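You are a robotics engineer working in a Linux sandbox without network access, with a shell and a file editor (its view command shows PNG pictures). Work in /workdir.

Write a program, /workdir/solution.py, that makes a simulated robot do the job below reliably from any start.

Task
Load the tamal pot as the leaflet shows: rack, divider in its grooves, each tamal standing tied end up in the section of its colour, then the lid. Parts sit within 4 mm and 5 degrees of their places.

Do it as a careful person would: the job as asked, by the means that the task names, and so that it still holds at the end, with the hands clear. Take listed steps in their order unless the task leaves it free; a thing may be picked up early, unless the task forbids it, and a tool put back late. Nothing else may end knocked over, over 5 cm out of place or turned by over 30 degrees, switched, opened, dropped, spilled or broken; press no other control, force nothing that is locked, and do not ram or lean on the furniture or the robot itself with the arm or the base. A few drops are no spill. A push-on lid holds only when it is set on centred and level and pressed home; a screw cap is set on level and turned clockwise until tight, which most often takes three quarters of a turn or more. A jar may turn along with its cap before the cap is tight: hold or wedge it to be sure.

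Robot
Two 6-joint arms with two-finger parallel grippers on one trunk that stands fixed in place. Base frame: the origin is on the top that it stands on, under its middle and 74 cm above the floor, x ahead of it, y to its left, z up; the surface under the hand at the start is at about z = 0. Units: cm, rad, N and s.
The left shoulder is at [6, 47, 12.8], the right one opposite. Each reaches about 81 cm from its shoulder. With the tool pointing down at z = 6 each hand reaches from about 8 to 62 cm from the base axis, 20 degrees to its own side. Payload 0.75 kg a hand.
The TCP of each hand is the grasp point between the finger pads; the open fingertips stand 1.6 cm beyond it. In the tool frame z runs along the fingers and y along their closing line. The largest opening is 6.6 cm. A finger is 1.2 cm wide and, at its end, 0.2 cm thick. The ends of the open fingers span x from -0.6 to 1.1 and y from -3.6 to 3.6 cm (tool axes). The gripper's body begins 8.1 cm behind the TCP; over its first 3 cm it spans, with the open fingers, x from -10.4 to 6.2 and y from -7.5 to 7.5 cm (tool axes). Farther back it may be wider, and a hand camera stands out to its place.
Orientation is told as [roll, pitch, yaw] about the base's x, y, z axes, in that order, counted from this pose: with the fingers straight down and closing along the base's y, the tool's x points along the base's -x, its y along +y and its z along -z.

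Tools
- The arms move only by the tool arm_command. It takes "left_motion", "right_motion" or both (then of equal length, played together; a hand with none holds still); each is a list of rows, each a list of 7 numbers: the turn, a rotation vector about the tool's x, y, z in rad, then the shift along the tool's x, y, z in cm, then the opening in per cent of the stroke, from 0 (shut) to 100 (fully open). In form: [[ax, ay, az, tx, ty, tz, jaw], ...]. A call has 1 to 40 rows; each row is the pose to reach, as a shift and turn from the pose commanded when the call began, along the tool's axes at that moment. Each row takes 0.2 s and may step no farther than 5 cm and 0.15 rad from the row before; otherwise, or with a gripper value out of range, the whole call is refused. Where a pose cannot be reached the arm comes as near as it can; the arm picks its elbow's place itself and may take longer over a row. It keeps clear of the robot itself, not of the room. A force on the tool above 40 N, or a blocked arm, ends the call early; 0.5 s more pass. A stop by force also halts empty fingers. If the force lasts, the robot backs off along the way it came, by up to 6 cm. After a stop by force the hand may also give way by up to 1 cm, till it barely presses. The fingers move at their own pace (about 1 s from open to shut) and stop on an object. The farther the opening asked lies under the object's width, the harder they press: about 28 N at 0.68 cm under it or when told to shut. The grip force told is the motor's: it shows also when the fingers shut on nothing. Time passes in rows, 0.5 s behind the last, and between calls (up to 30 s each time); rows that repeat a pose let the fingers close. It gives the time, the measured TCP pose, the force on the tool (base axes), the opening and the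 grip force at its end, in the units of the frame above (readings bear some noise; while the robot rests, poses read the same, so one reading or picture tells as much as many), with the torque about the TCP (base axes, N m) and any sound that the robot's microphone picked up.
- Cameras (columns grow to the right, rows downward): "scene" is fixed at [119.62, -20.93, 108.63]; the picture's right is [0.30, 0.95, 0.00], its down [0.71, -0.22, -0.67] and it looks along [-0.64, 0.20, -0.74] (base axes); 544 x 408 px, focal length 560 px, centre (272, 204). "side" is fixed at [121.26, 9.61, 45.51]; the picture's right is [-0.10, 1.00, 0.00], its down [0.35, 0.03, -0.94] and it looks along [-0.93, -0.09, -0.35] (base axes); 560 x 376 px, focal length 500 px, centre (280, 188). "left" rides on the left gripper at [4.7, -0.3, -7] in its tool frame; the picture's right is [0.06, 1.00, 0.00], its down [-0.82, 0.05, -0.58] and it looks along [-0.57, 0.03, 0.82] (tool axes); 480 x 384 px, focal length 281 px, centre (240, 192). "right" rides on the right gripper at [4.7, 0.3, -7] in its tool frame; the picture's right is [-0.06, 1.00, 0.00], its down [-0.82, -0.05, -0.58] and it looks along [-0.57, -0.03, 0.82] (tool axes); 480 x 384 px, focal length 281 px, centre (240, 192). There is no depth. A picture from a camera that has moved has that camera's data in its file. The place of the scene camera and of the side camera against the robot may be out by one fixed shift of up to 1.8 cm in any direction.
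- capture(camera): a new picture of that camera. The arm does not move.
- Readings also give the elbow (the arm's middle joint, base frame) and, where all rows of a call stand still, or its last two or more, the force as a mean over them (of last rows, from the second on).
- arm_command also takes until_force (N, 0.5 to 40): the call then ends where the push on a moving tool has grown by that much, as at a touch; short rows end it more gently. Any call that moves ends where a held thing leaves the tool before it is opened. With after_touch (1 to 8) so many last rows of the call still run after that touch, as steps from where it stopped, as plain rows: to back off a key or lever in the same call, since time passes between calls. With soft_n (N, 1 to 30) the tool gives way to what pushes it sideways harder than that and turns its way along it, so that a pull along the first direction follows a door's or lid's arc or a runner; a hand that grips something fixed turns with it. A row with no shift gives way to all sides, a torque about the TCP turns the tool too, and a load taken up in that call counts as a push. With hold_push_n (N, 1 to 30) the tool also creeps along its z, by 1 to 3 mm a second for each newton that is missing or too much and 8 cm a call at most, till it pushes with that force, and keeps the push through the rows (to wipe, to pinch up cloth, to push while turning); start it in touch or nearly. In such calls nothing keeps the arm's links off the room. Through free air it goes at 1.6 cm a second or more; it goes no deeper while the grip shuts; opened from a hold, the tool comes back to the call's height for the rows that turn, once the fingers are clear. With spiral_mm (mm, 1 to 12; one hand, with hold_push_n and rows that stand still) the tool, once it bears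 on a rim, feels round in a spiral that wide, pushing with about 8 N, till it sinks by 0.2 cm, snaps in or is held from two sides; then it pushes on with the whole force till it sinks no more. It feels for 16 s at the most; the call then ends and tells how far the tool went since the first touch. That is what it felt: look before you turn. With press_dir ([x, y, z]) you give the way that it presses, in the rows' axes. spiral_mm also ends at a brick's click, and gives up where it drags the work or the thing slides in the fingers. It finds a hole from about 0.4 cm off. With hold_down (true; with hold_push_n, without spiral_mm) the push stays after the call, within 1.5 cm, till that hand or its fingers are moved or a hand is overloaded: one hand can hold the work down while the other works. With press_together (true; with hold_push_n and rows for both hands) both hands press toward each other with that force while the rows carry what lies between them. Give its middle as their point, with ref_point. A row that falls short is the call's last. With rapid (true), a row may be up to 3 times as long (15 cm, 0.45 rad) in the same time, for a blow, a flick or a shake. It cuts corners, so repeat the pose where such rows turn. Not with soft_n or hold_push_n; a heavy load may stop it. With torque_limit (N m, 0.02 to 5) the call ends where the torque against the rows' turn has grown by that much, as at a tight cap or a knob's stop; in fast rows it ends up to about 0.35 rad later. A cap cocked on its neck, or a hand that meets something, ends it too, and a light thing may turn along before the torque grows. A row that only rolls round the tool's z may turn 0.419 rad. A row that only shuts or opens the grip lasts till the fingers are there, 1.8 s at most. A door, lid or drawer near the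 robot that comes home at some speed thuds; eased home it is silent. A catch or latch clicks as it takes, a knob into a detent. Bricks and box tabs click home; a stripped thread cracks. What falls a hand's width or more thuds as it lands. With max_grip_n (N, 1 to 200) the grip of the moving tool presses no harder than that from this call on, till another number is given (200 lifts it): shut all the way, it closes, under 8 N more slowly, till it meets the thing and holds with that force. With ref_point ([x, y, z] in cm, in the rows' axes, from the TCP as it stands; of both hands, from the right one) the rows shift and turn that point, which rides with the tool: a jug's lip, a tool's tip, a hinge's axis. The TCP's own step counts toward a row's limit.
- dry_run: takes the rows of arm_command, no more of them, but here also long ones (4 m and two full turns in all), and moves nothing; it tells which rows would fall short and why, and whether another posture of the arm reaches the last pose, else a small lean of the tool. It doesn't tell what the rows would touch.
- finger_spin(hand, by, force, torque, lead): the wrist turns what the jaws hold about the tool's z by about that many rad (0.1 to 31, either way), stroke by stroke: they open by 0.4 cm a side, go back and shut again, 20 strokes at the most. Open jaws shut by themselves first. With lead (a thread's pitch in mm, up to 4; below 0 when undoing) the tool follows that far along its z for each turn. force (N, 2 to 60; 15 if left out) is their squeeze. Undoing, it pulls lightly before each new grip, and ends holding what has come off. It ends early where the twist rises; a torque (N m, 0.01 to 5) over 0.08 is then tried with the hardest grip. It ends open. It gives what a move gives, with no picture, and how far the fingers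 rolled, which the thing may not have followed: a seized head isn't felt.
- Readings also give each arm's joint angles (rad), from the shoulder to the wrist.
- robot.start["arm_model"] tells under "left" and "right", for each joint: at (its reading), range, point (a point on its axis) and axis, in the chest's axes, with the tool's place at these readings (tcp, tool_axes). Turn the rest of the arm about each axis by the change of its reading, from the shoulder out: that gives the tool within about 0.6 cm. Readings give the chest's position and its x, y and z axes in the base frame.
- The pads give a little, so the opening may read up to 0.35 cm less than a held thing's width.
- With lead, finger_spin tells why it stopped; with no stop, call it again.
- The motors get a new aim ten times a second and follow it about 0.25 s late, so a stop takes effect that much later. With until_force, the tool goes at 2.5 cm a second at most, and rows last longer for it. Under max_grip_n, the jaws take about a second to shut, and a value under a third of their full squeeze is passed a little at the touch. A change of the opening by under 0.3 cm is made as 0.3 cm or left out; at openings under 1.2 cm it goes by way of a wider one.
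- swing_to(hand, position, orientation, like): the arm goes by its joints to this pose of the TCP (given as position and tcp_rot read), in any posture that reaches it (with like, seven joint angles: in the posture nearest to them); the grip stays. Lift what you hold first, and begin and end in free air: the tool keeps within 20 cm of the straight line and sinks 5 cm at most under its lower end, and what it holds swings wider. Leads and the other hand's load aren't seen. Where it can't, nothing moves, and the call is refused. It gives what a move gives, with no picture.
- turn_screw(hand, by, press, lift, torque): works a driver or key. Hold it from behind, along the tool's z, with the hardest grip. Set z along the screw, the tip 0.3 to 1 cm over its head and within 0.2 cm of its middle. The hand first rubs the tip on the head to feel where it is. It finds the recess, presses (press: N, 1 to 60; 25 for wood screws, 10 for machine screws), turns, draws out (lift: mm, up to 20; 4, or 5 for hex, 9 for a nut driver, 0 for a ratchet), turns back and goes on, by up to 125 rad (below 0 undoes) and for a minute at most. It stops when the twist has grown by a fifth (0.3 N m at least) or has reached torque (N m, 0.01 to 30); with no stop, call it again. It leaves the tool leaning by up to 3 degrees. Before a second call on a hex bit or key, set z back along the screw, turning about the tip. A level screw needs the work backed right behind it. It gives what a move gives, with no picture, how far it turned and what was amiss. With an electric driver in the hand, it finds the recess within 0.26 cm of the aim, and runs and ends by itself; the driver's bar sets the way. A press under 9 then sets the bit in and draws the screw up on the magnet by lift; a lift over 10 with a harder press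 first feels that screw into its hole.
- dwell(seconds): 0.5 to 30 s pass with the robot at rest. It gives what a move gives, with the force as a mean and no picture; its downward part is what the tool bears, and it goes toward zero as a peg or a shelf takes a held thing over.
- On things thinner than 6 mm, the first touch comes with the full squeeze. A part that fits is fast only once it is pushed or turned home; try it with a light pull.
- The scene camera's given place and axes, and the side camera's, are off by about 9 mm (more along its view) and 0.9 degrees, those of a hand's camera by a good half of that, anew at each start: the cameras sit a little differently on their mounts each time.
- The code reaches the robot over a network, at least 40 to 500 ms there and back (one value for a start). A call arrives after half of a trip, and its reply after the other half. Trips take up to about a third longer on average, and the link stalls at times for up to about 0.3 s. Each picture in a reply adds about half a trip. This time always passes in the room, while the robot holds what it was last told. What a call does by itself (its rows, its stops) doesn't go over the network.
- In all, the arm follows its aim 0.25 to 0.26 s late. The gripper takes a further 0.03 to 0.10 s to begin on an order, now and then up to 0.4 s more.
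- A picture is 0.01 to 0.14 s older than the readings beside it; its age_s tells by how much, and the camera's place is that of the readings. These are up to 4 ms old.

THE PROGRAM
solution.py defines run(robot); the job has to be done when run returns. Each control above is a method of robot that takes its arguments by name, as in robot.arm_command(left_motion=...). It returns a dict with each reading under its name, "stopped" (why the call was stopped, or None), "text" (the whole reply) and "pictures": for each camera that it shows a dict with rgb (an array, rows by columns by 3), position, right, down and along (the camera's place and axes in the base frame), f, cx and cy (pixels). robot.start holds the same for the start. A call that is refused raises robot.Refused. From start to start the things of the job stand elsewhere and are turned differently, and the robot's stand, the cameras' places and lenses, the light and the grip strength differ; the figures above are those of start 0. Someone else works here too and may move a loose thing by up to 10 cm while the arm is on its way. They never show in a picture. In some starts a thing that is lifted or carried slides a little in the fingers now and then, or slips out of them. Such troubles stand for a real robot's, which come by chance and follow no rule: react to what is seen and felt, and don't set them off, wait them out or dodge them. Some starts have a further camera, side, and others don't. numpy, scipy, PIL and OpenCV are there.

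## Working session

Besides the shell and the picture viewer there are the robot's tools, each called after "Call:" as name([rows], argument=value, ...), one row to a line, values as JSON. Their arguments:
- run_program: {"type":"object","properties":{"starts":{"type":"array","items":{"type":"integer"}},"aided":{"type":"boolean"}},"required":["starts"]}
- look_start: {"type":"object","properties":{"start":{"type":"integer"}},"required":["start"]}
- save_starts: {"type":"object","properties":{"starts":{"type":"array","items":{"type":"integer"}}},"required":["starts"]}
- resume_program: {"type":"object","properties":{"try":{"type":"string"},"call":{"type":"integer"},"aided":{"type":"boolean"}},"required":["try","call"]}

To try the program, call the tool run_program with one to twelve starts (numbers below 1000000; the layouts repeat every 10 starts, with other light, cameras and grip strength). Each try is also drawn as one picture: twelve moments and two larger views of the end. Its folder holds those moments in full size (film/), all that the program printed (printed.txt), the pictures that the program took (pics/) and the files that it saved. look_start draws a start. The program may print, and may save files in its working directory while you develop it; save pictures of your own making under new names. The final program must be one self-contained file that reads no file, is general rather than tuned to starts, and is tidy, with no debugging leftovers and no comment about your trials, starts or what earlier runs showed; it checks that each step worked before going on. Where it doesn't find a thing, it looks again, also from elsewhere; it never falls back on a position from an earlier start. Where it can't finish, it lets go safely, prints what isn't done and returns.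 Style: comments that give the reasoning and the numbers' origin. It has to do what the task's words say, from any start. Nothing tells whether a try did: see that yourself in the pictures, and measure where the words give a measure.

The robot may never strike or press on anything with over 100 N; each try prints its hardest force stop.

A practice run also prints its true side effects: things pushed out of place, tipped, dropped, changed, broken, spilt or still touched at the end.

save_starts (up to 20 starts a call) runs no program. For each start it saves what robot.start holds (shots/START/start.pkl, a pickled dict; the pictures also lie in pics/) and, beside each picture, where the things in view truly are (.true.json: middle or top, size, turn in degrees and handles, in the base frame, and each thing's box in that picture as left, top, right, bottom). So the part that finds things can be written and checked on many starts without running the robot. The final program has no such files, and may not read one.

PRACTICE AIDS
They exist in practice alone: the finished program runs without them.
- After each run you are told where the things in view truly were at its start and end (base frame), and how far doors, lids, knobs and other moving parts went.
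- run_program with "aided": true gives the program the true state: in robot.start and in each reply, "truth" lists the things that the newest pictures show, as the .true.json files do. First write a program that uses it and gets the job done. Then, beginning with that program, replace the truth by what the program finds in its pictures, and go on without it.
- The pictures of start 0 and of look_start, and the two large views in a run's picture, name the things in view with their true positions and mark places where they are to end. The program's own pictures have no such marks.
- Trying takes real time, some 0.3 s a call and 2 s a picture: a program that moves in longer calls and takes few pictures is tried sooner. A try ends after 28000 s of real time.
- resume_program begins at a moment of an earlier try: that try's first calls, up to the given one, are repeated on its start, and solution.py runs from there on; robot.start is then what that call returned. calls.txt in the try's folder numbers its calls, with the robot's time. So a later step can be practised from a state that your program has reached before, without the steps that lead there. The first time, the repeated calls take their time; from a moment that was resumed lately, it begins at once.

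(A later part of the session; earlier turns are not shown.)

```bash
cd /workdir && cat src/p8_job.py
```

```text
# ---------------------------------------------------------------- the job

class Job(Scout):
    # A plain run takes 13 steps, and emptying the pot to begin again some 25 more.
    STEPS, PATIENCE = 80, 14    # in all, and in a row without a part going in or out

    def __init__(self, robot):
        super().__init__(robot)
        self.batches = [[self.rack], [self.divider], *(self.tamales[k:k + 3] for k in (0, 3, 6)), [self.lid]]
        self.done, self.surveyed = set(), False
        self.stirred = False    # whether the tamales in the pot need another look
        self.stuck = set()      # tamales that no arm could take where they had fallen into the pot

    # ------------------------------------------------------------ taking and letting go

    def post_watcher(self, arm, part, hold, end, target):
        """A load hides its goal from its own hand's camera, so the other hand watches from the side."""
        poses = [(pose @ hold).shifted(rise * UP) for pose in (part.pose, end) for rise in (0, max(part.LIFT, 8))]
        angles = [q for q in map(arm.reach, poses) if q is not None] + [arm.hand.q]
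        keep_off = np.vstack([arm.balls(q, part.OPENING) for q in angles] + [(*target + 7 * UP, 9)])
        return self.view(self.other(arm), target, 30, 30, part.aside, keep_off)

    def pick(self, arm, part, hold):
        """Close on a part and lift it; gives how far it has slid in the fingers.

        It is looked at again at each step, since it may have been moved.
        """
        arm.opening, hover = part.opening(hold), part.hover(part.pose, hold)
        # A leaning hand has it at the picture's edge, so the second look is from farther back.
        for back in (0.0, 3.5):
            self.travel(arm, hover.shifted(back * unit(hover.R[:, 0] * [1, 1, 0])))
            self.sure.discard(part)
            if self.see(arm.look(), part):
                break
        else:
            raise Failed(f"the {part.name} is no longer where it was")
        arm.settle(part.hover(part.pose, hold), part.PAD, 0.25)
        arm.move(part.pose @ hold, speed=6.0)
        self.see(arm.look(), part)
        arm.settle(part.pose @ hold, part.PAD, 0.13, 5)
        gap = arm.grip(0.0, part.FORCE)
        note('|gap', gap)  #D
        if not part.GAPS[0] < gap < part.GAPS[1]:
            raise Failed(f"the fingers didn't close on the {part.name}")
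        aside = 0 * UP if part.frame.parent or part in self.tamales else self.planner.sidestep(arm, part)
        arm.load, arm.load_gap, part.origin = part, gap, part.pose.shifted(aside)
        part.first = part.first or part.origin
        self.put(part, part.pose, spread_of(0.15, 1.5, 1.5), arm.hand)
        pinch = part.frame.local.inverse()(part.PAD)
        way = [1.2 * UP] * bool(aside.any()) + [aside + self.planner.lift(arm, part, arm.pose) * UP]
        arm.move(*map(arm.pose.shifted, way), speed=7.0)
        # Fingers that hold a thin part read much as empty ones.
        self.check_load(arm, [arm.look()], must_show=gap < 1)
        return norm(part.frame.local(pinch) - part.PAD)

    def check_load(self, arm, pictures, must_show):
        part = arm.load
        note('|gap', arm.hand.gap)  #D
        if not arm.holding:
            raise Failed(f"the {part.name} has slipped out")
        if not self.see_load(arm, pictures) and must_show:
            raise Failed(f"the {part.name} isn't seen in the fingers")

    def carrying(self, arm, pose):
        """The tool's pose that gives the load this pose."""
        return pose @ arm.load.frame.local.inverse()

    def let_go(self, arm, pose, parent=None):
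        """Open, and draw the fingers up off the load, which comes to rest at that pose."""
        part, arm.load = arm.load, None
        self.put(part, pose, spread_of([0.2, 0.2, 0.1], 1, 2), parent)
        arm.grip(max(part.OPENING, arm.hand.gap + 1.15))
        arm.move(part.hover(pose, pose.inverse() @ arm.pose), speed=6.0)

    def arrived(self, arm, pose, goal):
        """Whether the load, at that pose, has come down to its goal. One that is held up also wedges the fingers apart."""
        return (arm.holding and arm.hand.gap < arm.load_gap + 0.4
                and pose.t[2] < goal.t[2] + arm.load.HANG and (goal.inverse() @ pose).tilt < 3.5)

    def draw_out(self, arm):
        """Raise the load straight up, till it is clear of the pot."""
        arm.move(arm.pose.shifted((arm.load.STAGES[0].height - self.in_pot(arm.load).t[2]) * UP), speed=4.0)

    def set_down(self, arm, pose):
        """Bring the load to rest at a pose on the board, or where it was taken from."""
        part = arm.load
        self.see_load(arm, [arm.look()])
        if norm((part.pose.t - pose.t)[:2]) > 1.5:
            if self.over_pot(part.pose.t) and part not in self.tamales:
                self.draw_out(arm)
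            tool = self.carrying(arm, pose)
            self.travel(arm, tool.shifted(self.planner.lift(arm, part, tool) * UP))
            self.see_load(arm, [arm.look()])
        # A tamal may catch on its pocket's edge; then it is raised and lowered again.
        for attempt in range(3):
            if attempt:
                arm.move(arm.pose.shifted(2.5 * UP), speed=5.0)
            for height in (2.5, -0.1):
                if part.pose.t[2] > pose.t[2] + height:
                    self.see(self.other(arm).look(), part)
                    arm.settle(self.carrying(arm, pose).shifted((part.pose.t[2] - pose.t[2]) * UP), part.frame.local.t, 0.18, 3)
                    with contextlib.suppress(Failed):
                        arm.move(self.carrying(arm, pose).shifted(height * UP), speed=4.0, learn=False, until_force=12)
                    self.see_load(arm, [arm.look()])
            note('|down', part.pose.t - pose.t, (pose.inverse() @ part.pose).tilt)  #D
            if not arm.holding or self.arrived(arm, part.pose, pose):
                break
        self.let_go(arm, pose, self.pot.frame if self.over_pot(pose.t) else None)

    def free(self, arm):
        """Leave the hand empty, open and raised, whatever has gone wrong. A load goes back where it came from."""
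        if arm.holding:
            with contextlib.suppress(Failed):
                self.set_down(arm, arm.load.origin)
        if arm.holding:
            with contextlib.suppress(Failed):
                arm.move(arm.pose.shifted((BOARD - arm.load.pose.t[2]) * UP), speed=3.0, learn=False, until_force=10)
        if arm.load:
            self.lose(arm.load)
            arm.load = None
        with contextlib.suppress(Failed):
            if arm.opening == 0:
                arm.grip(max(Tamal.OPENING, arm.hand.gap + 1.15))
            if arm.pose.t[2] < 16:
                arm.move(arm.pose.shifted(5 * UP), speed=6.0)

    # ------------------------------------------------------------ into the pot; poses are in the pot's frame

    def watch(self, arm, entering=False):
        """Look at the load and the pot from both hands."""
        pictures = [self.other(arm).look(), arm.look()]
        self.pot.frame.loosen(spread_of([0.03, 0.03, 0], 0, 0.2))
        seen = [self.see(picture, self.pot) for picture in pictures]
        # The lid may hide too much of it for a fit. Even so it scores 0.5 in its place, and under 0.4 if moved.
        if entering and not any(seen) and self.sight.search(pictures[0], self.pot, self.pot.pose, 0.4)[0] < 0.43:
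            self.sure.discard(self.pot)
            raise Failed("the pot is no longer where it was")
        if arm.load is self.divider:
            self.rack.frame.loosen(spread_of([0.08, 0.08, 0], 0.2, 0.5))
            for picture in pictures:
                self.see(picture, self.rack)
        # A tamal may be hard to see down in the pot, but it keeps the fingers apart.
        self.check_load(arm, pictures, must_show=not isinstance(arm.load, Tamal))
        pose = self.in_pot(arm.load)  #D
        note('|at', pose.t, 'tilt', np.degrees(pose.R[:2, 2]), 'yaw %.1f' % pose.yaw, arm.reply[arm.side + '_force'])  #D

    def loading(self, arm, pose):
        return self.carrying(arm, self.pot.pose @ pose)

    def staged(self, arm, seat, stage):
        """The load's pose at the end of a stage."""
        outward = -unit(seat.R @ arm.load.frame.local.inverse().t * [1, 1, 0])
        place = self.in_pot(self.rack)(Rack.HEIGHT * UP) if stage.on_post else seat.t
        return Pose(turn(np.cross(UP, outward) * np.radians(stage.tilt)) @ seat.R,
                    place * [1, 1, 0] + stage.shift * outward + stage.height * UP)

    def sink(self, arm, start, end, circle):
        """Lower the load. Circling lets it find its way past an edge before it bears on it hard."""
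        if circle:
            count, angles = int((start.t[2] - end.t[2]) / 0.05), [arm.hand.q]
            for k in range(1, count + 1):
                pose = start.toward(end, k / count).shifted(circle * min(1, k / 3, (count - k) / 3) * heading(55 * k))
                angles.append(arm.hand.angles_for(self.loading(arm, pose), angles[-1]))
                if angles[-1] is None:
                    raise Failed(f"the {arm.side} arm can't reach into the pot")
            arm.drive(angles[1:], learn=False)
            return
        # The arm gives 7 N for each cm that it is held up, so a long way down needs a guard.
        guard = dict(until_force=18) if start.t[2] - end.t[2] > 3 else {}
        for _ in range(3):
            arm.move(self.loading(arm, end), speed=5.0, learn=False, **guard)
            if abs(self.in_pot(arm.load).t[2] - end.t[2]) < 0.25:
                return

    def land(self, arm, seat):
        """Set the load down from just above its seat. True if it has come to rest there."""
        part, last = arm.load, arm.load.STAGES[-1]
        arm.settle(self.loading(arm, self.staged(arm, seat, last)), part.frame.local.t, part.PLAY, 3)
        for _ in range(2):
            for _ in range(5):
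                arm.move(self.loading(arm, seat), speed=3.0, learn=False)
                miss = self.in_pot(part).t - seat.t
                note('|land', miss)  #D
                if miss[2] < 0.4 * part.HANG and norm(miss[:2]) < part.PLAY:
                    break
            if last.watched:
                self.watch(arm)
            if not self.arrived(arm, self.in_pot(part), seat):
                return False
            if norm((self.in_pot(part).t - seat.t)[:2]) < part.PLAY + 0.06:
                break
        return True

    def insert(self, arm, seat):
        """Lower the load to its seat in stages; where it catches, draw back, level it and begin again."""
        part, entry = arm.load, arm.load.STAGES[0]
        self.travel(arm, self.loading(arm, self.staged(arm, seat, entry)))
        for attempt in range(part.ATTEMPTS):
            self.watch(arm, entering=True)
            start = self.staged(arm, seat, entry)
            arm.settle(self.loading(arm, start), part.frame.local.t, part.AIM)
            for stage in part.STAGES[1:]:
                end = self.staged(arm, seat, stage)
                note('|to', end.t)  #D
                self.sink(arm, start, end, stage.circle * (1 + attempt / 10))
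                if stage.watched:
                    self.watch(arm)
                if not self.arrived(arm, self.in_pot(part), end):
                    break
                start = end
            else:
                if self.land(arm, seat):
                    return
            note('|CAUGHT')  #D
            self.draw_out(arm)
        raise Failed(f"the {part.name} doesn't go in")

    # ------------------------------------------------------------ the steps

    def load(self, part, plan):
        """Bring a part home, and see that it sits right once the fingers are off it."""
        _, arm, hold, seat = plan
        note('\n== %s risk %.1f %s yaw %.0f lean %.0f seat %.0f' % (part.name, plan.risk, arm.side, bearing((part.pose @ hold).R[:, 1]) - 90, 180 - hold.tilt, seat.yaw), part.pose.t)  #D
        picture = self.post_watcher(arm, part, hold, self.pot.pose @ seat, self.pot.pose(12 * UP))
        part.tries += 1
        if not self.see(picture, self.pot):
            self.sure.discard(self.pot)
            raise Failed("the pot is no longer where it was")
        if self.pick(arm, part, hold) > 0.9:
            raise Failed(f"the {part.name} has slid too far to be put in")
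        self.stirred = part in self.tamales
        self.insert(arm, seat)
        pose = self.in_pot(part)
        self.let_go(arm, self.pot.pose @ Pose(turn_z(pose.yaw), (*pose.t[:2], part.REST)), self.pot.frame)
        seen = [self.see(picture, part) for picture in (self.other(arm).look(), arm.look())]
        pose = self.in_pot(part)
        note('|home', pose.t, 'tilt', np.degrees(pose.R[:2, 2]), 'yaw %.1f' % pose.yaw)  #D
        if not any(seen) or not part.is_home(pose):
            raise Failed(f"the {part.name} isn't seen to sit right")
        self.done.add(part)
        self.stirred = part in self.tamales and self.done.issuperset(self.tamales)

    def rescue(self, tamal):
        """Stand a tamal that can't go straight into the pot on a free spot of the board. False if it can't be had."""
        _, arm, hold, end = self.planner.rescue(tamal, self.pot)
        if arm:
            note('\n== RESCUE %s risk %.1f %s lean %.0f at %.1f tool' % (tamal.name, _, arm.side, 180 - hold.tilt, hold(tamal.PAD)[2]), (tamal.pose @ hold).R[:, 2], 'end', end.t, end.tilt, (end @ hold).R[:, 2])  #D
            self.post_watcher(arm, tamal, hold, end, end.t + 5 * UP)
            tamal.tries += 1
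            self.pick(arm, tamal, hold)
            # It swings in the fingers as it comes off its support, so the true hold may call for another end.
            # If there is none, the hand goes where it was to go, and lays it down as it hangs.
            hanging = end @ hold @ tamal.frame.local
            hanging = hanging.shifted((BOARD - tamal.lowest(hanging)) * UP)
            end = self.planner.footing(arm, tamal, [(tamal.frame.local.inverse(), 0)], self.pot).end
            self.set_down(arm, end or hanging)
        return bool(arm)

    def homes(self, part, stray):
        """Poses to take a part back to, the best first. The rack is turned so that the stray on it is easiest to take."""
        def prospect(home):
            with part.frame.supposed(home):
                return self.planner.rescue(stray, self.pot).risk

        if part is self.rack:
            return sorted((part.first @ Pose(turn_z(by)) for by in range(0, 360, 30)), key=prospect)
        return [part.first]

    def unload(self, strays):
        """Make room round strays in the pot: take out the nearest neighbour, the divider, at last the rack with them."""
        for stray in strays:
            self.put(stray, stray.pose, spread_of(0.25, 2, 5), self.rack.frame)
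        upper = self.done.intersection(self.tamales) or self.done.intersection([self.divider]) or self.done
        for part in sorted(upper, key=lambda part: norm(part.pose.t - strays[0].middle(strays[0].pose))):
            for home in self.homes(part, strays[0]):
                _, arm, hold, _ = self.planner.stance(part, home, self.pot, [self.in_pot(part)])
                if arm:
                    note('\n== UNLOAD %s %s lean %.0f' % (part.name, arm.side, 180 - hold.tilt), home.t, home.yaw)  #D
                    self.see(self.post_watcher(arm, part, hold, home, self.pot.pose(12 * UP)), self.pot)
                    self.done.remove(part)
                    self.pick(arm, part, hold)
                    self.set_down(arm, home)
                    return
        raise Failed(f"the {strays[0].name} can't be got out of the pot")

    def inspect(self):
        """See that the tamales in the pot still stand in their places; any other is to be done again."""
        unseen = self.done.intersection(self.tamales)
        for picture in self.views(self.pot.pose.t) if unseen else ():
            self.see(picture, self.pot)
            for tamal in [tamal for tamal in self.tamales if tamal in unseen]:
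                tamal.frame.loosen(spread_of([0.1, 0.1, 0], 1, 0))
                if self.see(picture, tamal) and tamal.is_home(self.in_pot(tamal)):
                    unseen.remove(tamal)
            if not unseen:
                break
        self.done -= unseen
        self.sure -= unseen
        self.stirred = False

    def allot_slots(self, tamales):
        """Fill a row from far to near, so that the hand never passes low over the earlier ones."""
        for tamal in tamales:
            section, shoulder = self.pot.pose @ tamal.section, self.nearest_arm(tamal.pose.t).chain.shoulder
            taken = [other.slot for other in self.done if other.name == tamal.name]
            free = [slot for slot in Tamal.SLOTS if slot not in taken]
            if tamal.frame.parent:
                tamal.slot = min(free, key=lambda slot: norm(section((*slot, 0)) - tamal.pose.t))
            else:
                tamal.slot = max(free, key=lambda slot: norm(section((*slot, 0)) - shoulder))

    def is_stray(self, tamal):
        """Whether one that isn't home is in the pot or on the rack, or has fallen over.

        A fallen one waits till rack and divider are off the board, which leaves room to turn it.
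        """
        on_rack = norm((tamal.pose.t - self.rack.pose.t)[:2]) < Rack.RADIUS
        return tamal.frame.parent or on_rack or tamal.pose.tilt > 20 and self.divider in self.done

    def clear_strays(self, strays):
        """Take a step toward standing them up on the board. False if there is none to take."""
        if any(self.rescue(tamal) for tamal in strays):
            return True
        # One outside the pot may wait till its neighbours have been loaded.
        inside = [tamal for tamal in strays if tamal.frame.parent]
        self.sure.difference_update(inside)
        # They get a second look before the pot is emptied for them.
        if inside and self.stuck.issuperset(inside):
            self.unload(inside)
        self.stuck.update(inside)
        return bool(inside)

    def step(self):
        """Do the next thing that the leaflet's order and the present state call for."""
        if not self.surveyed:
            self.survey()
            self.surveyed = True
        self.glance()
        batch = next(batch for batch in self.batches if not self.done.issuperset(batch))
        waiting = [part for part in batch if part not in self.done]
        loose = [tamal for tamal in self.tamales if tamal not in self.done and (tamal.origin or tamal in batch)]
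        for thing in (self.pot, *loose, *waiting):
            if thing not in self.sure:
                self.find(thing)
        self.allot_slots(loose)
        for part in (*loose, *waiting):
            if part.is_home(self.in_pot(part)):
                self.done.add(part)
                return
        strays = [tamal for tamal in loose if self.is_stray(tamal)]
        if self.clear_strays(strays):
            return
        if self.stirred:
            self.inspect()
            return
        plans = {part: self.planner.stance(part, part.pose, self.pot) for part in waiting if part not in strays}
        # One that has been handled before may stand less safely, so it goes first.
        part = min(plans, key=lambda part: plans[part].risk - 20 * bool(part.origin), default=None)
        if part and plans[part].arm:
            self.load(part, plans[part])
        elif not any(self.rescue(tamal) for tamal in plans if tamal in loose):
            self.sure -= set(waiting)
            if waiting[0] in loose:
                # Those of another colour may be in the way, and the order among tamales does no harm.
                self.batches.remove(batch)
                self.batches.insert(-1, batch)
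            # The elbow passes close over the leaflet, whose bulk is drawn generously.
            self.leaflet.berth = max(-0.5, self.leaflet.berth - 0.5)
            raise Failed(f"there is no way to load the {waiting[0].name}")

    def work(self):
        idle = 0
        for _ in range(self.STEPS):
            before = set(self.done)
            try:
                self.step()
            except Failed as trouble:
                note('\nTROUBLE')  #D
                print(f"Beginning anew: {trouble}.")
                for arm in self.arms:
                    self.free(arm)
            idle = idle + 1 if self.done == before else 0
            if self.lid in self.done or idle == self.PATIENCE:
                return

    def finish(self):
        """Take the hands away, and tell how far the job has got."""
        for arm in self.arms:
            self.free(arm)
            with contextlib.suppress(Failed):
                self.make_way(arm, self.pot.pose.t if self.pot.frame else self.WORK_AREA[0])
        undone = [part.name for batch in self.batches for part in batch if part not in self.done]
        print("Not in place: " + ", ".join(undone) + "." if undone else "The pot is loaded and closed.")


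def run(robot):
    job = Job(robot)
    job.begin()
    try:
        job.work()
    except Missing as missing:
        print(f"Giving up: {missing}.")
    job.finish()
```

```bash
cd /workdir && grep -n "class Lid" -A60 src/p3_shapes.py; grep -n "class Part" -A50 src/p3_shapes.py; cat dev/lidtest.py
```

```text
260:class Lid(Part):
261-    FLANGE, FLANGE_Z, FOOT, SHOULDER, SHOULDER_Z = 8.82, 1.17, 8.14, 7.61, 4.08
262-    KNOB, KNOB_LOW, HEIGHT = 1.48, 6.12, 7.42
263-    TUBES = ((8.0, 0.1, 1.1), (7.8, 1.2, 2.5), (7.5, 2.5, 4.0), (1.2, 6.2, 7.3))
264-    DISCS = ((8.7, 1.1), (7.5, 3.95), (4.0, 5.0), (1.2, 7.3))
265-    BULK = ((0, 0, SHOULDER_Z + 0.4, FLANGE), (0, 0, 5.4, 5.5), (0, 0, HEIGHT, KNOB))
266-    # A flat hand reaches far with the upper arm held high; it has to hover low to keep the knob in view.
267-    PINCH, HOLD_YAW, LEANS, HOVER = (0, 0, 6.8), 0, (50, 55, 45, 60, 35, 25), 3.0
268-    GAPS, OPENING = (2.55, 3.4), 5.0
269-    STAGES, REST = (Stage(14.8), Stage(12.2)), 10.53
270-
271-    def outline(self, eye):
272-        near = facing(eye, self.KNOB)
273-        return Outline([arc(self.FLANGE, self.FLANGE_Z, 48, 1, 0, ANY),
274-                        arc(self.FOOT, self.FLANGE_Z, 48, 1, 0, ANY),
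275-                        arc(self.SHOULDER, self.SHOULDER_Z, 48, 1, 0, ANY),
276-                        arc(self.KNOB, self.KNOB_LOW, 8, 1, -1, DARK, *near),
277-                        arc(self.KNOB, self.HEIGHT, 10, 1, 1, DARK, near[1], near[0] + 360)]
278-                       + flanks(eye, self.KNOB, self.KNOB_LOW + 0.2, self.HEIGHT - 0.2, 3, DARK))
279-
280-
281-class Tamal(Part):
282-    """x runs along the wider side. All sections are rounded boxes of the same proportions."""
283-    SYMMETRY, SPAN, GIRTH, ROUGH, SCORE, SHARE, CHANCE = 180.0, 0.5, 2.2, 0.09, 0.22, 0.38, 0.32
284-    HEIGHT, FRILL, TIE, TIE_Z, SLIM = 10.1, 1.05, 0.85, 9.0, np.array([1.0, 0.85, 1.0])
285-    PROFILE = ((0.0, 1.5), (0.8, 1.66), (2.5, 1.7), (4.5, 1.65), (6.0, 1.6), (7.0, 1.48), (7.6, 1.34), (8.8, 0.87))
286-    POCKET = 2.0            # how deep it stands in the tray
287-    TUBES, DISCS = ((1.25, 0.3, 6.8), (0.7, 6.8, 10.0)), ((1.05, 10.1), (1.2, 6.6))
288-    BULK = [(0, 0, z, 1.7) for z in (1.5, 3.5, 5.5, 7.5)] + [(0, 0, 10.3, 1.35)]
289-    # The fingertips take its shoulder across the wider side, which leaves room for its neighbours in
290-    # a row. The force stays below the 7 N that dent food.
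291-    PINCH, PAD = (0, 0, 8.25), np.array([0.45, 0.0, 1.25])
292-    HOLD_YAW, HOLD_TURNS, LEANS = 90, (0, 180), (15, 20, 10, 25, 30, 0, 35)
293-    GAPS, OPENING, FORCE, HOVER, LIFT = (1.7, 3.8), 3.8, 6.5, 3.5, 11.5
294-    # Down in the pot, its neighbours and their mirror images confuse its outline, so it goes by feel there.
295-    STAGES, ATTEMPTS, REST, HANG = (Stage(14.6), Stage(4.3, watched=False)), 3, Divider.REST, 0.8
296-    # The leaflet's row of three, from the section's middle line; about 5 mm from each other and the vanes.
297-    SLOTS = ((4.62, -3.42), (3.9, 0.0), (4.62, 3.42))
298-
299-    def __init__(self, colour):
300-        super().__init__(colour + " tamal")
301-        self.colour, self.number = colour, COLOURS.index(colour)
302-        self.section, self.slot = Pose(turn_z(120 * self.number)), None
303-        # The body's skin as a grid, by height and bearing, from PROFILE's heights and half widths.
304-        z = np.linspace(0, self.PROFILE[-1][0], 15)[:, None, None]
305-        section = ring(1, 0, np.arange(0, 360, 12))
306-        section *= self.SLIM * np.sum(np.abs(section) ** 2.6, axis=1, keepdims=True) ** (-1 / 2.6)
307-        self.skin = np.interp(z, *np.array(self.PROFILE).T) * section + z * UP
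308-        self.normals = unit(np.cross(np.roll(self.skin, -1, 1) - np.roll(self.skin, 1, 1), np.gradient(self.skin, axis=0)))
309-
310-    def holds(self):
311-        yield from super().holds()
312-        # It is round enough to be taken at any turn, if need be.
313-        for turned, lean in itertools.product(range(0, 360, 30), (0, 15, 30, -15)):
314-            yield self.hold(turned, lean, self.PINCH), 6.0
315-
316-    def rescue_holds(self):
317-        """Holds from all sides, with the fingertips well past its axis; its ends have to stay clear of the palm."""
318-        # Held off its centre of weight, at 4.5, a lying tamal swings, and from its shoulder it then slips.
319-        swing = 1.5 * np.sin(np.radians(self.pose.tilt)) ** 2
320-        # Only its tied end is to be had where it leans on the pot's wall; the fingers have least to go by there.
134:class Part(Thing):
135-    """A thing that goes into the pot, and how it is handled."""
136-    PINCH = HOLD_YAW = None     # the point between the pads, and the hand's heading, in its own frame
137-    HOLD_TURNS = range(0, 360, 15)      # turns of that grip which are as good
138-    LEANS = (15, 25, 35, 45)    # of the hand, the best first
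139-    GAPS = OPENING = None       # the fingers' least and greatest gap on it, and their gap on the way there and back
140-    FORCE = 200.0               # no limit
141-    GLIMPSE = 0.22              # the least that it scores in its own hand's picture alone, where the fingers hide most of it
142-    WOBBLE = 0.17               # how far it may turn against the pads' faces from one look to the next
143-    HOVER, LIFT = 4.5, 2.5      # straight down onto it from above its top, and straight up with it
144-    STAGES = ()                 # the first is clear of all in the way, the last just above its seat
145-    ATTEMPTS = 10               # at going through them, before it is put back
146-    REST = None                 # its foot's height in the pot's frame when it is home
147-    HANG = 0.4                  # it has caught on something if it stays that far above a stage
148-    AIM, PLAY = 0.18, 0.22      # how near to its line it is brought before it sinks, and before the fingers open
149-    PAD = np.array([0.4, 0.0, 0.4])     # the point of the tool's frame that is brought to PINCH: the pads' middle
150-
151-    def hold(self, turned, lean, pinch):
152-        R = tool_axes(self.HOLD_YAW, lean)
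153-        return Pose(turn_z(turned)) @ Pose(R, pinch - R @ self.PAD)
154-
155-    def holds(self):
156-        """Tool poses in its frame, each with its cost."""
157-        for turned, (rank, lean) in itertools.product(self.HOLD_TURNS, enumerate(self.LEANS)):
158-            yield self.hold(turned, lean, self.PINCH), 0.1 * ((rank - self.tries) % len(self.LEANS))
159-
160-    def hover(self, pose, hold):
161-        """The tool's pose drawn up from a hold, in the plane of its fingers, till their tips are above the part."""
162-        tool = pose @ hold
163-        way = UP - tool.R[:, 1] * tool.R[2, 1]
164-        least = self.HOVER + 4 * np.sin(np.radians(pose.tilt))     # the camera has to take in all of a lying part
165-        return tool.shifted(way / way[2] * max(least, self.cylinders(pose)[:, 2].max() + 2.4 - tool.t[2]))
166-
167-    def opening(self, hold):
168-        return self.OPENING
169-
170-    def seats(self, yaw, hold):
171-        """Its right poses in the pot's frame, for a part that now has that yaw there."""
172-        return [Pose(turn_z(yaw + by), self.REST * UP) for by in (0, -60, 60)]
173-
174-    def is_home(self, pose):
175-        """The task allows 4 mm and 5 degrees; a little is left for the measuring error."""
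176-        return norm(pose.t[:2]) < 0.34 and abs(pose.t[2] - self.REST) < 0.3 and pose.tilt < 3
177-
178-
179-class Pot(Thing):
180-    """x points to the middle of the green band; the grooves lie midway between the bands."""
181-    SYMMETRY = 360.0
182-    HEIGHT, BEAD, BEAD_Z, FLOOR = 11.5, 8.93, 11.44, 0.4
183-    BAND_R, BAND_LOW, BAND_HIGH, BAND_HALF = 8.49, 9.05, 11.29, 45.1
184-    TUBES = ((8.65, 0.0, 11.5),)

# ---- experiment: the lid alone, aimed off centre on purpose
_init0=Job.__init__
def _init(self,robot):
    _init0(self,robot); self.batches=[[self.lid]]
Job.__init__=_init
_insert=Job.insert
_VAR={'circle':(Stage(14.8),Stage(12.1),Stage(11.0,circle=0.2)),'plain':Lid.STAGES}
def _ins(self,arm,seat):
    for name,stages in _VAR.items():
        res=[]
        for r,a in ((0,0),(0.3,0),(0.3,180),(0.3,90),(0.3,270),(0.3,45),(0.3,225)):
            Lid.STAGES=stages; Lid.ATTEMPTS=1
            note('\n== TRY',name,r,a)
            try: _insert(self,arm,seat.shifted(r*heading(a))); ok=1; self.draw_out(arm)
            except Failed as e: ok=0; note('|fail',e)
            res.append(ok)
            if not arm.holding: break
        print(name,res,'lean %.0f'%(180-arm.pose.tilt))
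    Lid.STAGES=_VAR['circle']; Lid.ATTEMPTS=10; Job.insert=_insert
    _insert(self,arm,seat)
Job.insert=_ins
```

```bash
cd /workdir && ls runs | tail -20; cut -c1-900 runs/062_start152/notes.txt | head -60
```

```text
057_start96
057_start97
058_start90
058_start92
059_start146
059_start147
059_start148
059_start149
059_start150
059_start98
059_start99
060_start152
060_start154
060_start155
060_start160
060_start161
060_start162
061_start152
062_start152
062_start56

0 |disc pot sc0.76 [28.57 -0.19] pot sh0.82 su1.1  |disc rack sc0.71 [ 43.99 -19.04] rack sh0.81 su1.4  |disc divider sc0.69 [52.33  0.51] divider sh0.92 su0.4  |disc lid sc0.75 [ 64.07 -17.97] lid sh0.92 su1.2  |disc leaflet sc0.65 [ 29.58 -23.67] leaflet sh0.61 su1.4 
8 fingers sh0.84 su2.7  |see d2.56 sc0.74  pot sh0.93 su2.0  |see d0.35 sc0.74  pot sh0.93 su1.3  |see d0.52 sc0.68  pot sh0.67 su3.4  |RETUNE
14 fingers sh0.87 su3.1  |see d2.53 sc0.74  pot sh0.90 su2.0  |see d0.35 sc0.73  pot sh0.85 su1.8  |see d0.50 sc0.75  pot sh0.88 su1.0 
20 fingers sh0.86 su2.2  |see d2.23 sc0.75  pot sh0.97 su3.3  |see d0.51 sc0.76  pot sh0.91 su1.1  |see d0.27 sc0.77  pot sh0.95 su1.1 
23 |disc red tamal sc0.73 [18.24 15.01] red tamal sh0.77 su1.3 
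25 |see d0.24 sc0.71  red tamal sh0.71 su0.8  |disc green tamal sc0.50 [23.14 19.96] green tamal sh0.44 su0.4  |disc green tamal sc0.47 [13.69 19.13] green tamal sh0.68 su0.5  |disc green tamal sc0.43 [ 1.96 17.16] green tamal sh0.00 su0.0 REJ |disc green tamal sc0.37 [ 4.95 18.91] green tamal sh0.65 su0.4  |disc red tamal sc0.73 [12.97  9.95] red tamal sh0.71 su0.4  |disc red tamal sc0.13 [11.45  5.8 ] |disc pink tamal sc0.63 [ 9.53 23.64] pink tamal sh0.83 su0.9  |disc pink tamal sc0.62 [18.86 24.44] pink tamal sh0.56 su0.8  |disc pink tamal sc0.27 [ 9.21 14.48]
27 |see d0.31 sc0.70  green tamal sh0.60 su1.4  |see d0.16 sc0.58  green tamal sh0.67 su3.2  |see d0.14 sc0.49  green tamal sh0.70 su2.1  |see d0.13 sc0.70  red tamal sh0.66 su1.0  |see d0.14 sc0.72  red tamal sh0.57 su1.3  |see d0.11 sc0.57  pink tamal sh0.65 su2.0  |see d0.11 sc0.54  pink tamal sh0.44 su1.8  |disc red tamal sc0.71 [14.73 28.47] red tamal sh0.76 su0.5  |disc pink tamal sc0.65 [ 8.97 14.34] pink tamal sh0.79 su1.0 
29 |see d0.23 sc0.44  green tamal sh0.72 su1.0  |see d0.13 sc0.48  green tamal sh0.80 su1.0  |see d0.13 sc0.41  green tamal sh0.62 su1.6  |see d0.12 sc0.71  red tamal sh0.67 su1.7  |see d0.12 sc0.72  red tamal sh0.77 su0.9  |see d0.10 sc0.63  red tamal sh0.73 su1.6  |see d0.09 sc0.50  pink tamal sh0.58 su1.0  |see d0.09 sc0.56  pink tamal sh0.50 su1.2  |see d0.11 sc0.69  pink tamal sh0.80 su1.7  |yaw 134.64684397701868
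30 |glance pot 0.76 |glance rack 0.75 |glance divider 0.71 |glance lid 0.75 |glance leaflet 0.64
32 |see d0.47 sc0.72  lid sh0.90 su1.8  
== lid risk 2.1 right yaw 45 lean 50 seat 135 [ 63.02 -17.07   1.2 ]
34 |see d0.37 sc0.71  pot sh0.88 su2.7 
36 |see d0.30 sc0.46  lid sh0.60 su2.1 
39 |see d0.12 sc0.42  lid sh0.55 su1.2 
41 |gap 3.09
43 |gap 3.11 |load sc0.40 ang0 [ 0.39 -0.    0.47] lid sh0.73 su1.6  
== TRY circle 0 0
46 |see d0.08 sc0.59  pot sh0.67 su1.9  |see d0.39 sc0.00 pot NO |gap 3.11 |load sc0.50 ang1 [ 0. -0.  0.] lid sh0.81 su1.0  lid sh0.65 su1.0  |at [ 0.22 -0.31 14.82] tilt [0.02 0.54] yaw 135.5 [-0.2, -0.1, -1.8]
48 |to [ 0.   0.  12.1]
51 |see d0.06 sc0.57  pot sh0.67 su1.4  |see d0.15 sc0.00 pot NO |gap 3.11 |load sc0.50 ang0 [ 0. -0.  0.] lid sh0.81 su0.9  lid sh0.62 su0.7  |at [-0.13 -0.08 12.11] tilt [0.02 0.2 ] yaw 135.3 [-0.3, -0.9, -0.5] |to [ 0.  0. 11.]
54 |see d0.06 sc0.60  pot sh0.80 su0.8  |see d0.12 sc0.00 pot NO |gap 3.11 |load sc0.51 ang0 [0. 0. 0.] lid sh0.77 su0.5  lid sh0.62 su0.3  |at [-0.18 -0.11 11.17] tilt [0.14 0.13] yaw 135.4 [1.1, 0.8, -1.3]
55 |land [-0.   -0.04  0.14]
57 |see d0.06 sc0.61  pot sh0.74 su0.5  |see d0.10 sc0.00 pot NO |gap 3.11 |load sc0.51 ang0 [ 0. -0.  0.] lid sh0.82 su0.7  lid sh0.62 su0.5  |at [-0.12 -0.11 10.75] tilt [0.23 0.15] yaw 135.5 [-0.7, -0.4, -2.1]
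58 
== TRY circle 0.3 0
61 |see d0.06 sc0.59  pot sh0.73 su0.9  |see d0.17 sc0.00 pot NO |gap 3.11 |load sc0.51 ang0 [ 0. -0.  0.] lid sh0.81 su0.7  lid sh0.71 su0.2  |at [ 0.09  0.02 15.  ] tilt [0.05 0.05] yaw 135.2 [0.6, 1.5, -1.3]
62 |to [ 0.3  0.  12.1]
65 |see d0.06 sc0.54  pot sh0.68 su0.7  |see d0.14 sc0.00 pot NO |gap 3.11 |load sc0.50 ang0 [ 0. -0.  0.] lid sh0.82 su0.7  lid sh0.59 su0.4  |at [ 0.26 -0.05 12.2 ] tilt [0.16 0.34] yaw 135.3 [-0.5, -0.4, 0.5] |to [ 0.3  0.  11. ]
68 |see d0.06 sc0.59  pot sh0.78 su0.4  |see d0.12 sc0.00 pot NO |gap 3.11 |load sc0.50 ang0 [ 0. -0.  0.] lid sh0.73 su1.7  lid sh0.67 su0.8  |at [ 0.25 -0.06 11.25] tilt [-0.33 -0.02] yaw 135.5 [0.4, -0.9, -0.2]
69 |land [-0.21 -0.07  0.41]
70 |land [-0.19 -0.08  0.35]
71 |land [-0.17 -0.09  0.31]
72 |land [-0.12 -0.08  0.3 ]
73 |land [-0.17 -0.12  0.32]
75 |see d0.06 sc0.63  pot sh0.76 su1.3  |see d0.12 sc0.00 pot NO |gap 3.11 |load sc0.51 ang3 [-0.06 -0.    0.08] lid sh0.82 su2.1  lid sh0.71 su1.2  |at [ 0.39 -0.15 10.94] tilt [-2.79  0.1 ] yaw 135.4 [-0.5, 1.4, -0.9] |CAUGHT
76 |fail the lid doesn't go in 
== TRY circle 0.3 180
79 |see d0.06 sc0.58  pot sh0.75 su1.1  |see d0.19 sc0.00 pot NO |gap 3.11 |load sc0.51 ang0 [ 0. -0.  0.] lid sh0.80 su1.6  lid sh0.74 su0.4  |at [-0.64 -0.07 15.08] tilt [0.59 0.11] yaw 135.4 [0.4, 1.5, -1.7]
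81 |to [-0.3  0.  12.1]
84 |see d0.05 sc0.62  pot sh0.73 su0.9  |see d0.15 sc0.00 pot NO |gap 3.11 |load sc0.51 ang0 [ 0. -0.  0.] lid sh0.86 su1.7  lid sh0.71 su0.6  |at [-0.45 -0.06 12.33] tilt [0.08 0.45] yaw 135.0 [-0.2, 1.0, -1.4] |to [-0.3  0.  11. ]
87 |see d0.05 sc0.62  pot sh0.67 su0.6  |see d0.11 sc0.00 pot NO |gap 3.11 |load sc0.51 ang0 [ 0. -0.  0.] lid sh0.81 su2.1  lid sh0.71 su1.0  |at [-0.66 -0.27 11.28] tilt [1.08 0.41] yaw 135.5 [-1.1, -0.7, -0.7]
89 |land [-0.17 -0.21  0.41]
90 |land [-0.1  -0.19  0.36]
91 |land [-0.12 -0.19  0.34]
92 |land [-0.08 -0.18  0.3 ]
93 |land [-0.08 -0.21  0.27]
95 |see d0.05 sc0.60  pot sh0.82 su1.1  |see d0.11 sc0.00 pot NO |gap 3.11 |load sc0.45 ang4 [ 0. -0.  0.] lid sh0.82 su3.6  lid sh0.30 su1.8 REJ |at [-0.99 -0.37 10.99] tilt [4.85 1.  ] yaw 137.0 [-0.8, 1.0, -0.4] |CAUGHT
96 |fail the lid doesn't go in 
== TRY circle 0.3 90
99 |see d0.05 sc0.59  pot sh0.75 su0.9  |see d0.21 sc0.00 pot NO |gap 3.11 |load sc0.46 ang0 [ 0. -0.  0.] lid sh0.83 su1.3  lid sh0.61 su4.7  |at [-0.1   0.38 14.81] tilt [0.27 0.52] yaw 136.6 [1.1, -1.0, -0.8]
103 |to [ 0.   0.3 12.1]
106 |see d0.05 sc0.59  pot sh0.72 su0.3  |see d0.16 sc0.00 pot NO |gap 3.11 |load sc0.50 ang0 [ 0. -0.  0.] lid sh0.86 su0.6  lid sh0.61 su0.9  |at [-0.17  0.27 12.36] tilt [0.41 0.21] yaw 135.2 [0.0, 1.0, -1.8] |to [ 0.   0.3 11. ]
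109 |see d0.05 sc0.60  pot sh0.66 su0.2  |see d0.11 sc0.00 pot NO |gap 3.11 |load sc0.51 ang0 [ 0. -0.  0.] lid sh0.79 su0.6  lid sh0.61 su0.5  |at [-0.14  0.22 11.37] tilt [ 0.21 -0.04] yaw 135.6 [-0.3, 1.2, 0.4]
110 |land [-0.27 -0.06  0.6 ]
111 |land [-0.18  0.03  0.54]
112 |land [-0.15 -0.02  0.48]
113 |land [-0.16 -0.    0.5 ]
114 |land [-0.16  0.02  0.49]
116 |see d0.05 sc0.62  pot sh0.53 su0.3  |see d0.11 sc0.00 pot NO |gap 3.11 |load sc0.43 ang2 [ 0. -0.  0.] lid sh0.71 su2.3  lid sh0.25 su1.0 REJ |at [-0.25  0.41 11.11] tilt [ 0.92 -0.79] yaw 135.8 [0.7, -0.2, 2.0] |CAUGHT
```

```bash
cd /workdir && cat src/p5_arm.py
```

```text
# ---------------------------------------------------------------- the arms

def eased(count):
    """Steps from just above 0 to 1 that start and stop gently."""
    return (1 - np.cos(np.pi * np.arange(1, count + 1) / count)) / 2


class Arm:
    """Leads a hand to true poses, making up for its joints' friction and droop."""
    FRICTION = np.array([4.8, 10.0, 7.0, 2.5, 3.0, 4.0]) / 1000    # rad by which a moving joint trails its aim
    DROOP = np.array([0, 0.33, 0.3, 0.2, 0.2, 0]) / 1000           # rad per cm of lever
    STROKE, ROW = 6.6, 0.2
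    # Balls (x, y, z, radius) in the tool's frame that cover a finger, with y from its gripping face,
    # and the rest of the hand: rail, camera, bracket and motors.
    FINGER = np.array([(0.45, 0.0, 1.1, 0.5), (0.35, 0.1, 0.2, 0.8), (0.3, 0.45, -1.2, 1.15), (0.3, 1.3, -3.4, 1.9),
                       (0, 2.4, -6.0, 2.8)])
    PALM = np.array([(0, -5.5, -9.8, 2.3), (0, 0, -10.0, 3.0), (0, 5.5, -9.8, 2.3), (4.6, 0, -8.3, 1.8),
                     (-7.6, 0, -10.3, 3.0), (-4.0, 0, -12.0, 3.0), (0, 0, -14.5, 3.6)])
    HAND_BALLS = 2 * len(FINGER) + len(PALM)

    def __init__(self, robot, belief, side):
        self.robot, self.side = robot, side
        self.hand = Hand(belief, robot.start, side)
        self.chain, self.fingers = self.hand.chain, Fingers(self.hand)
        self.opening, self.bias = self.hand.gap, np.zeros(6)
        self.aim = None                     # the commanded pose
        self.force = 0.0                    # on the tool, when it last came to rest
        self.load = self.load_gap = None    # the part that the fingers closed on, and their gap then
        self.shunned = []                   # postures that it didn't get to, though its hand was empty

    @property
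    def pose(self):
        return self.hand.pose

    @property
    def holding(self):
        return bool(self.load) and self.hand.gap > self.load_gap / 2

    def balls(self, q, gap):
        """Balls that cover the whole arm at these motor angles, the hand's first."""
        tool, joints, axes = self.chain.forward(q + self.hand.errors(q))
        finger = self.FINGER + [0, gap / 2, 0, 0]
        hand = np.vstack([finger, finger * [1, -1, 1, 1], self.PALM])
        shoulder, elbow, wrist = joints[[1, 2, 4]]
        # The upper arm's bar ends 6 cm behind the elbow; nothing may reach across the hollow under it either.
        bend = shoulder + turn(-0.2 * axes[1]) @ (elbow - shoulder)
        links = [np.c_[np.linspace(a, b, 8), np.full(8, radius)]
                 for a, b, radius in ((shoulder, bend, 3.0), (shoulder, elbow, 0.0), (elbow, wrist, 3.4))]
        return np.vstack([np.c_[tool(hand[:, :3]), hand[:, 3]], *links])

    def slack(self, pose):
        """How far the arm is from full stretch."""
        return self.chain.length - norm(pose(self.chain.wrist) - self.chain.shoulder)

    def reach(self, pose):
        """Motor angles for a pose, with the elbow up and the wrist bent down; or None."""
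        if self.slack(pose) < 0.5:
            return None
        waist = -bearing(pose(self.chain.wrist) - self.chain.shoulder)
        roll = np.clip(wrap(waist + bearing(pose.R[:, 1]) - 90), -165, 165)
        return self.hand.angles_for(pose, np.radians([waist, 0, 80, 0, 85, roll]))

    def fix_aim(self):
        """Rows count from the commanded pose, which no reading tells; a short swing up or inward sets it."""
        here = self.chain.forward(self.hand.q)[0]
        inward = unit((self.chain.shoulder - here.t) * [1, 1, 0])
        for up, pull in ((1.5, 0), (1, 2), (0, 2), (1, -2), (0, 0), (-1, 1)):
            aim = here.shifted(up * UP + pull * inward)
            if self.slack(aim) < min(1.0, self.slack(here)):
                continue
            try:
                self.hand.read(self.robot.swing_to(
                    hand=self.side, position=aim.t.tolist(), like=np.insert(self.hand.q, 2, 0.0).tolist(),
                    orientation=Rotation.from_matrix(aim.R @ FINGERS_DOWN).as_euler("xyz").tolist()))
            except self.robot.Refused:
                continue
            self.aim = aim
            return
        self.aim = here

    def send(self, poses, **options):
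        steps = [self.aim.inverse() @ pose for pose in poses]
        rows = [np.r_[turn_vector(step.R), step.t, min(100.0, 100 * self.opening / self.STROKE)].tolist() for step in steps]
        try:
            reply = self.robot.arm_command(**{self.side + "_motion": rows}, **options)
        except self.robot.Refused as refusal:
            trouble = f"refused: {refusal}"
        else:
            self.hand.read(reply)
            self.reply = reply  #D
            self.aim, self.force = poses[-1], norm(np.array(reply[self.side + "_force"]))
            short = "out of reach" in reply["text"] or norm(self.aim.t - tool_reading(reply, self.side).t) > 5
            trouble = reply["stopped"] or short and "left short of its aim"
        if trouble:
            self.fix_aim()
            raise Failed(f"the {self.side} arm was {trouble.split(';')[0]}")

    def play(self, aims, **options):
        """Send joint aims as rows, of which a call takes 40."""
        poses = [self.chain.forward(q)[0] for q in aims]
        for first in range(0, len(poses), 40):
            self.send(poses[first:first + 40], **options)

    def route(self, start, q, goal, speed=18.0):
        """Motor angles, a row apart, along a straight line on which the hand turns about the upright; or None."""
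        swing = wrap(bearing(goal.R[:, 1]) - bearing(start.R[:, 1]))
        for yaw in (swing, swing - 360 * np.sign(swing)) if abs(swing) > 20 else (swing,):
            end = Pose(turn_z(-yaw) @ goal.R, goal.t)
            # A row may turn 0.15 rad; easing in and out makes the fastest row 1.6 times the mean.
            turning = np.hypot(np.radians(yaw), norm(turn_vector(start.R.T @ end.R)))
            count = int(np.ceil(1.6 * max(norm(goal.t - start.t) / (speed * self.ROW), turning / 0.115, 0.1)))
            angles = [q]
            for part in eased(count):
                pose = start.toward(end, part)
                next_q = self.hand.angles_for(Pose(turn_z(yaw * part) @ pose.R, pose.t), angles[-1])
                if next_q is None or np.abs(next_q - angles[-1]).max() > 0.45:
                    break
                angles.append(next_q)
            else:
                return np.array(angles[1:])
        return None

    def swing(self, q, goal):
        """Motor angles, a row apart, that take each joint straight to its goal; or None."""
        end = self.reach(goal)
        if end is None:
            return None
        count = int(np.ceil(np.abs(end - q) @ [1.6, 1.6, 1.2, 1, 1, 1] / 0.085)) + 1
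        return q + (end - q) * eased(count)[:, None]

    def drive(self, angles, learn=True, **options):
        """Run through motor angles. Each aim leads its joint by the friction, and lets off at the end."""
        q = self.hand.q
        lead, aims = np.zeros(6), []
        for target in angles:
            lead = np.clip(lead + 6 * (target - q), -self.FRICTION, self.FRICTION)
            rest = target + self.bias - self.DROOP * self.hand.levers(target)
            aims.append(rest + lead)
            q = target
        try:
            self.play(aims + [aims[-1]] * 2 + [rest], **options)
        except Failed:
            if not self.load:
                self.shunned.append(q)
            raise
        # Friction alone reads up to 7 N. A hand that is held up would only learn to press ever harder.
        if learn and self.force < 12:
            # A joint that was pushed shows where its friction band lies; the arm's tremor allows only half a step.
            pushed = np.abs(lead) > 0.6 * self.FRICTION
            step = np.clip(q - self.hand.q, -0.02, 0.02) * np.where(pushed, 0.5, 0.2)
            self.bias = np.clip(self.bias + step, -0.03, 0.03)      # three times the greatest friction

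    def move(self, *goals, speed=18.0, **options):
        start, q, legs = self.pose, self.hand.q, []
        for goal in goals:
            legs.append(self.route(start, q, goal, speed))
            if legs[-1] is None:
                raise Failed(f"the {self.side} arm can't reach {goal.t.round(1)}")
            start, q = goal, legs[-1][-1]
        self.drive(np.vstack(legs), **options)

    def settle(self, goal, point=(0, 0, 0), within=0.1, tries=8):
        """Correct until a point of the tool's frame is that near its place, seen from above."""
        for _ in range(tries):
            miss = goal(point) - self.pose(point)
            askew = np.degrees(norm(turn_vector(goal.R @ self.pose.R.T)))
            if norm(miss[:2]) < within and abs(miss[2]) < 2.5 * within and askew < 0.5:
                return True
            self.move(goal, speed=5.0)
        return False

    def grip(self, opening, force=200.0):
        self.opening = opening
        self.send([self.aim] * 3, max_grip_n=force)
        return self.hand.gap

    def look(self):
        data = self.robot.capture(camera=self.side)["pictures"][self.side]
        self.hand.follow(camera_reading(data) @ self.hand.mount.inverse(), self.hand.q)
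        return Picture(data, self.hand.camera, self.fingers)
```

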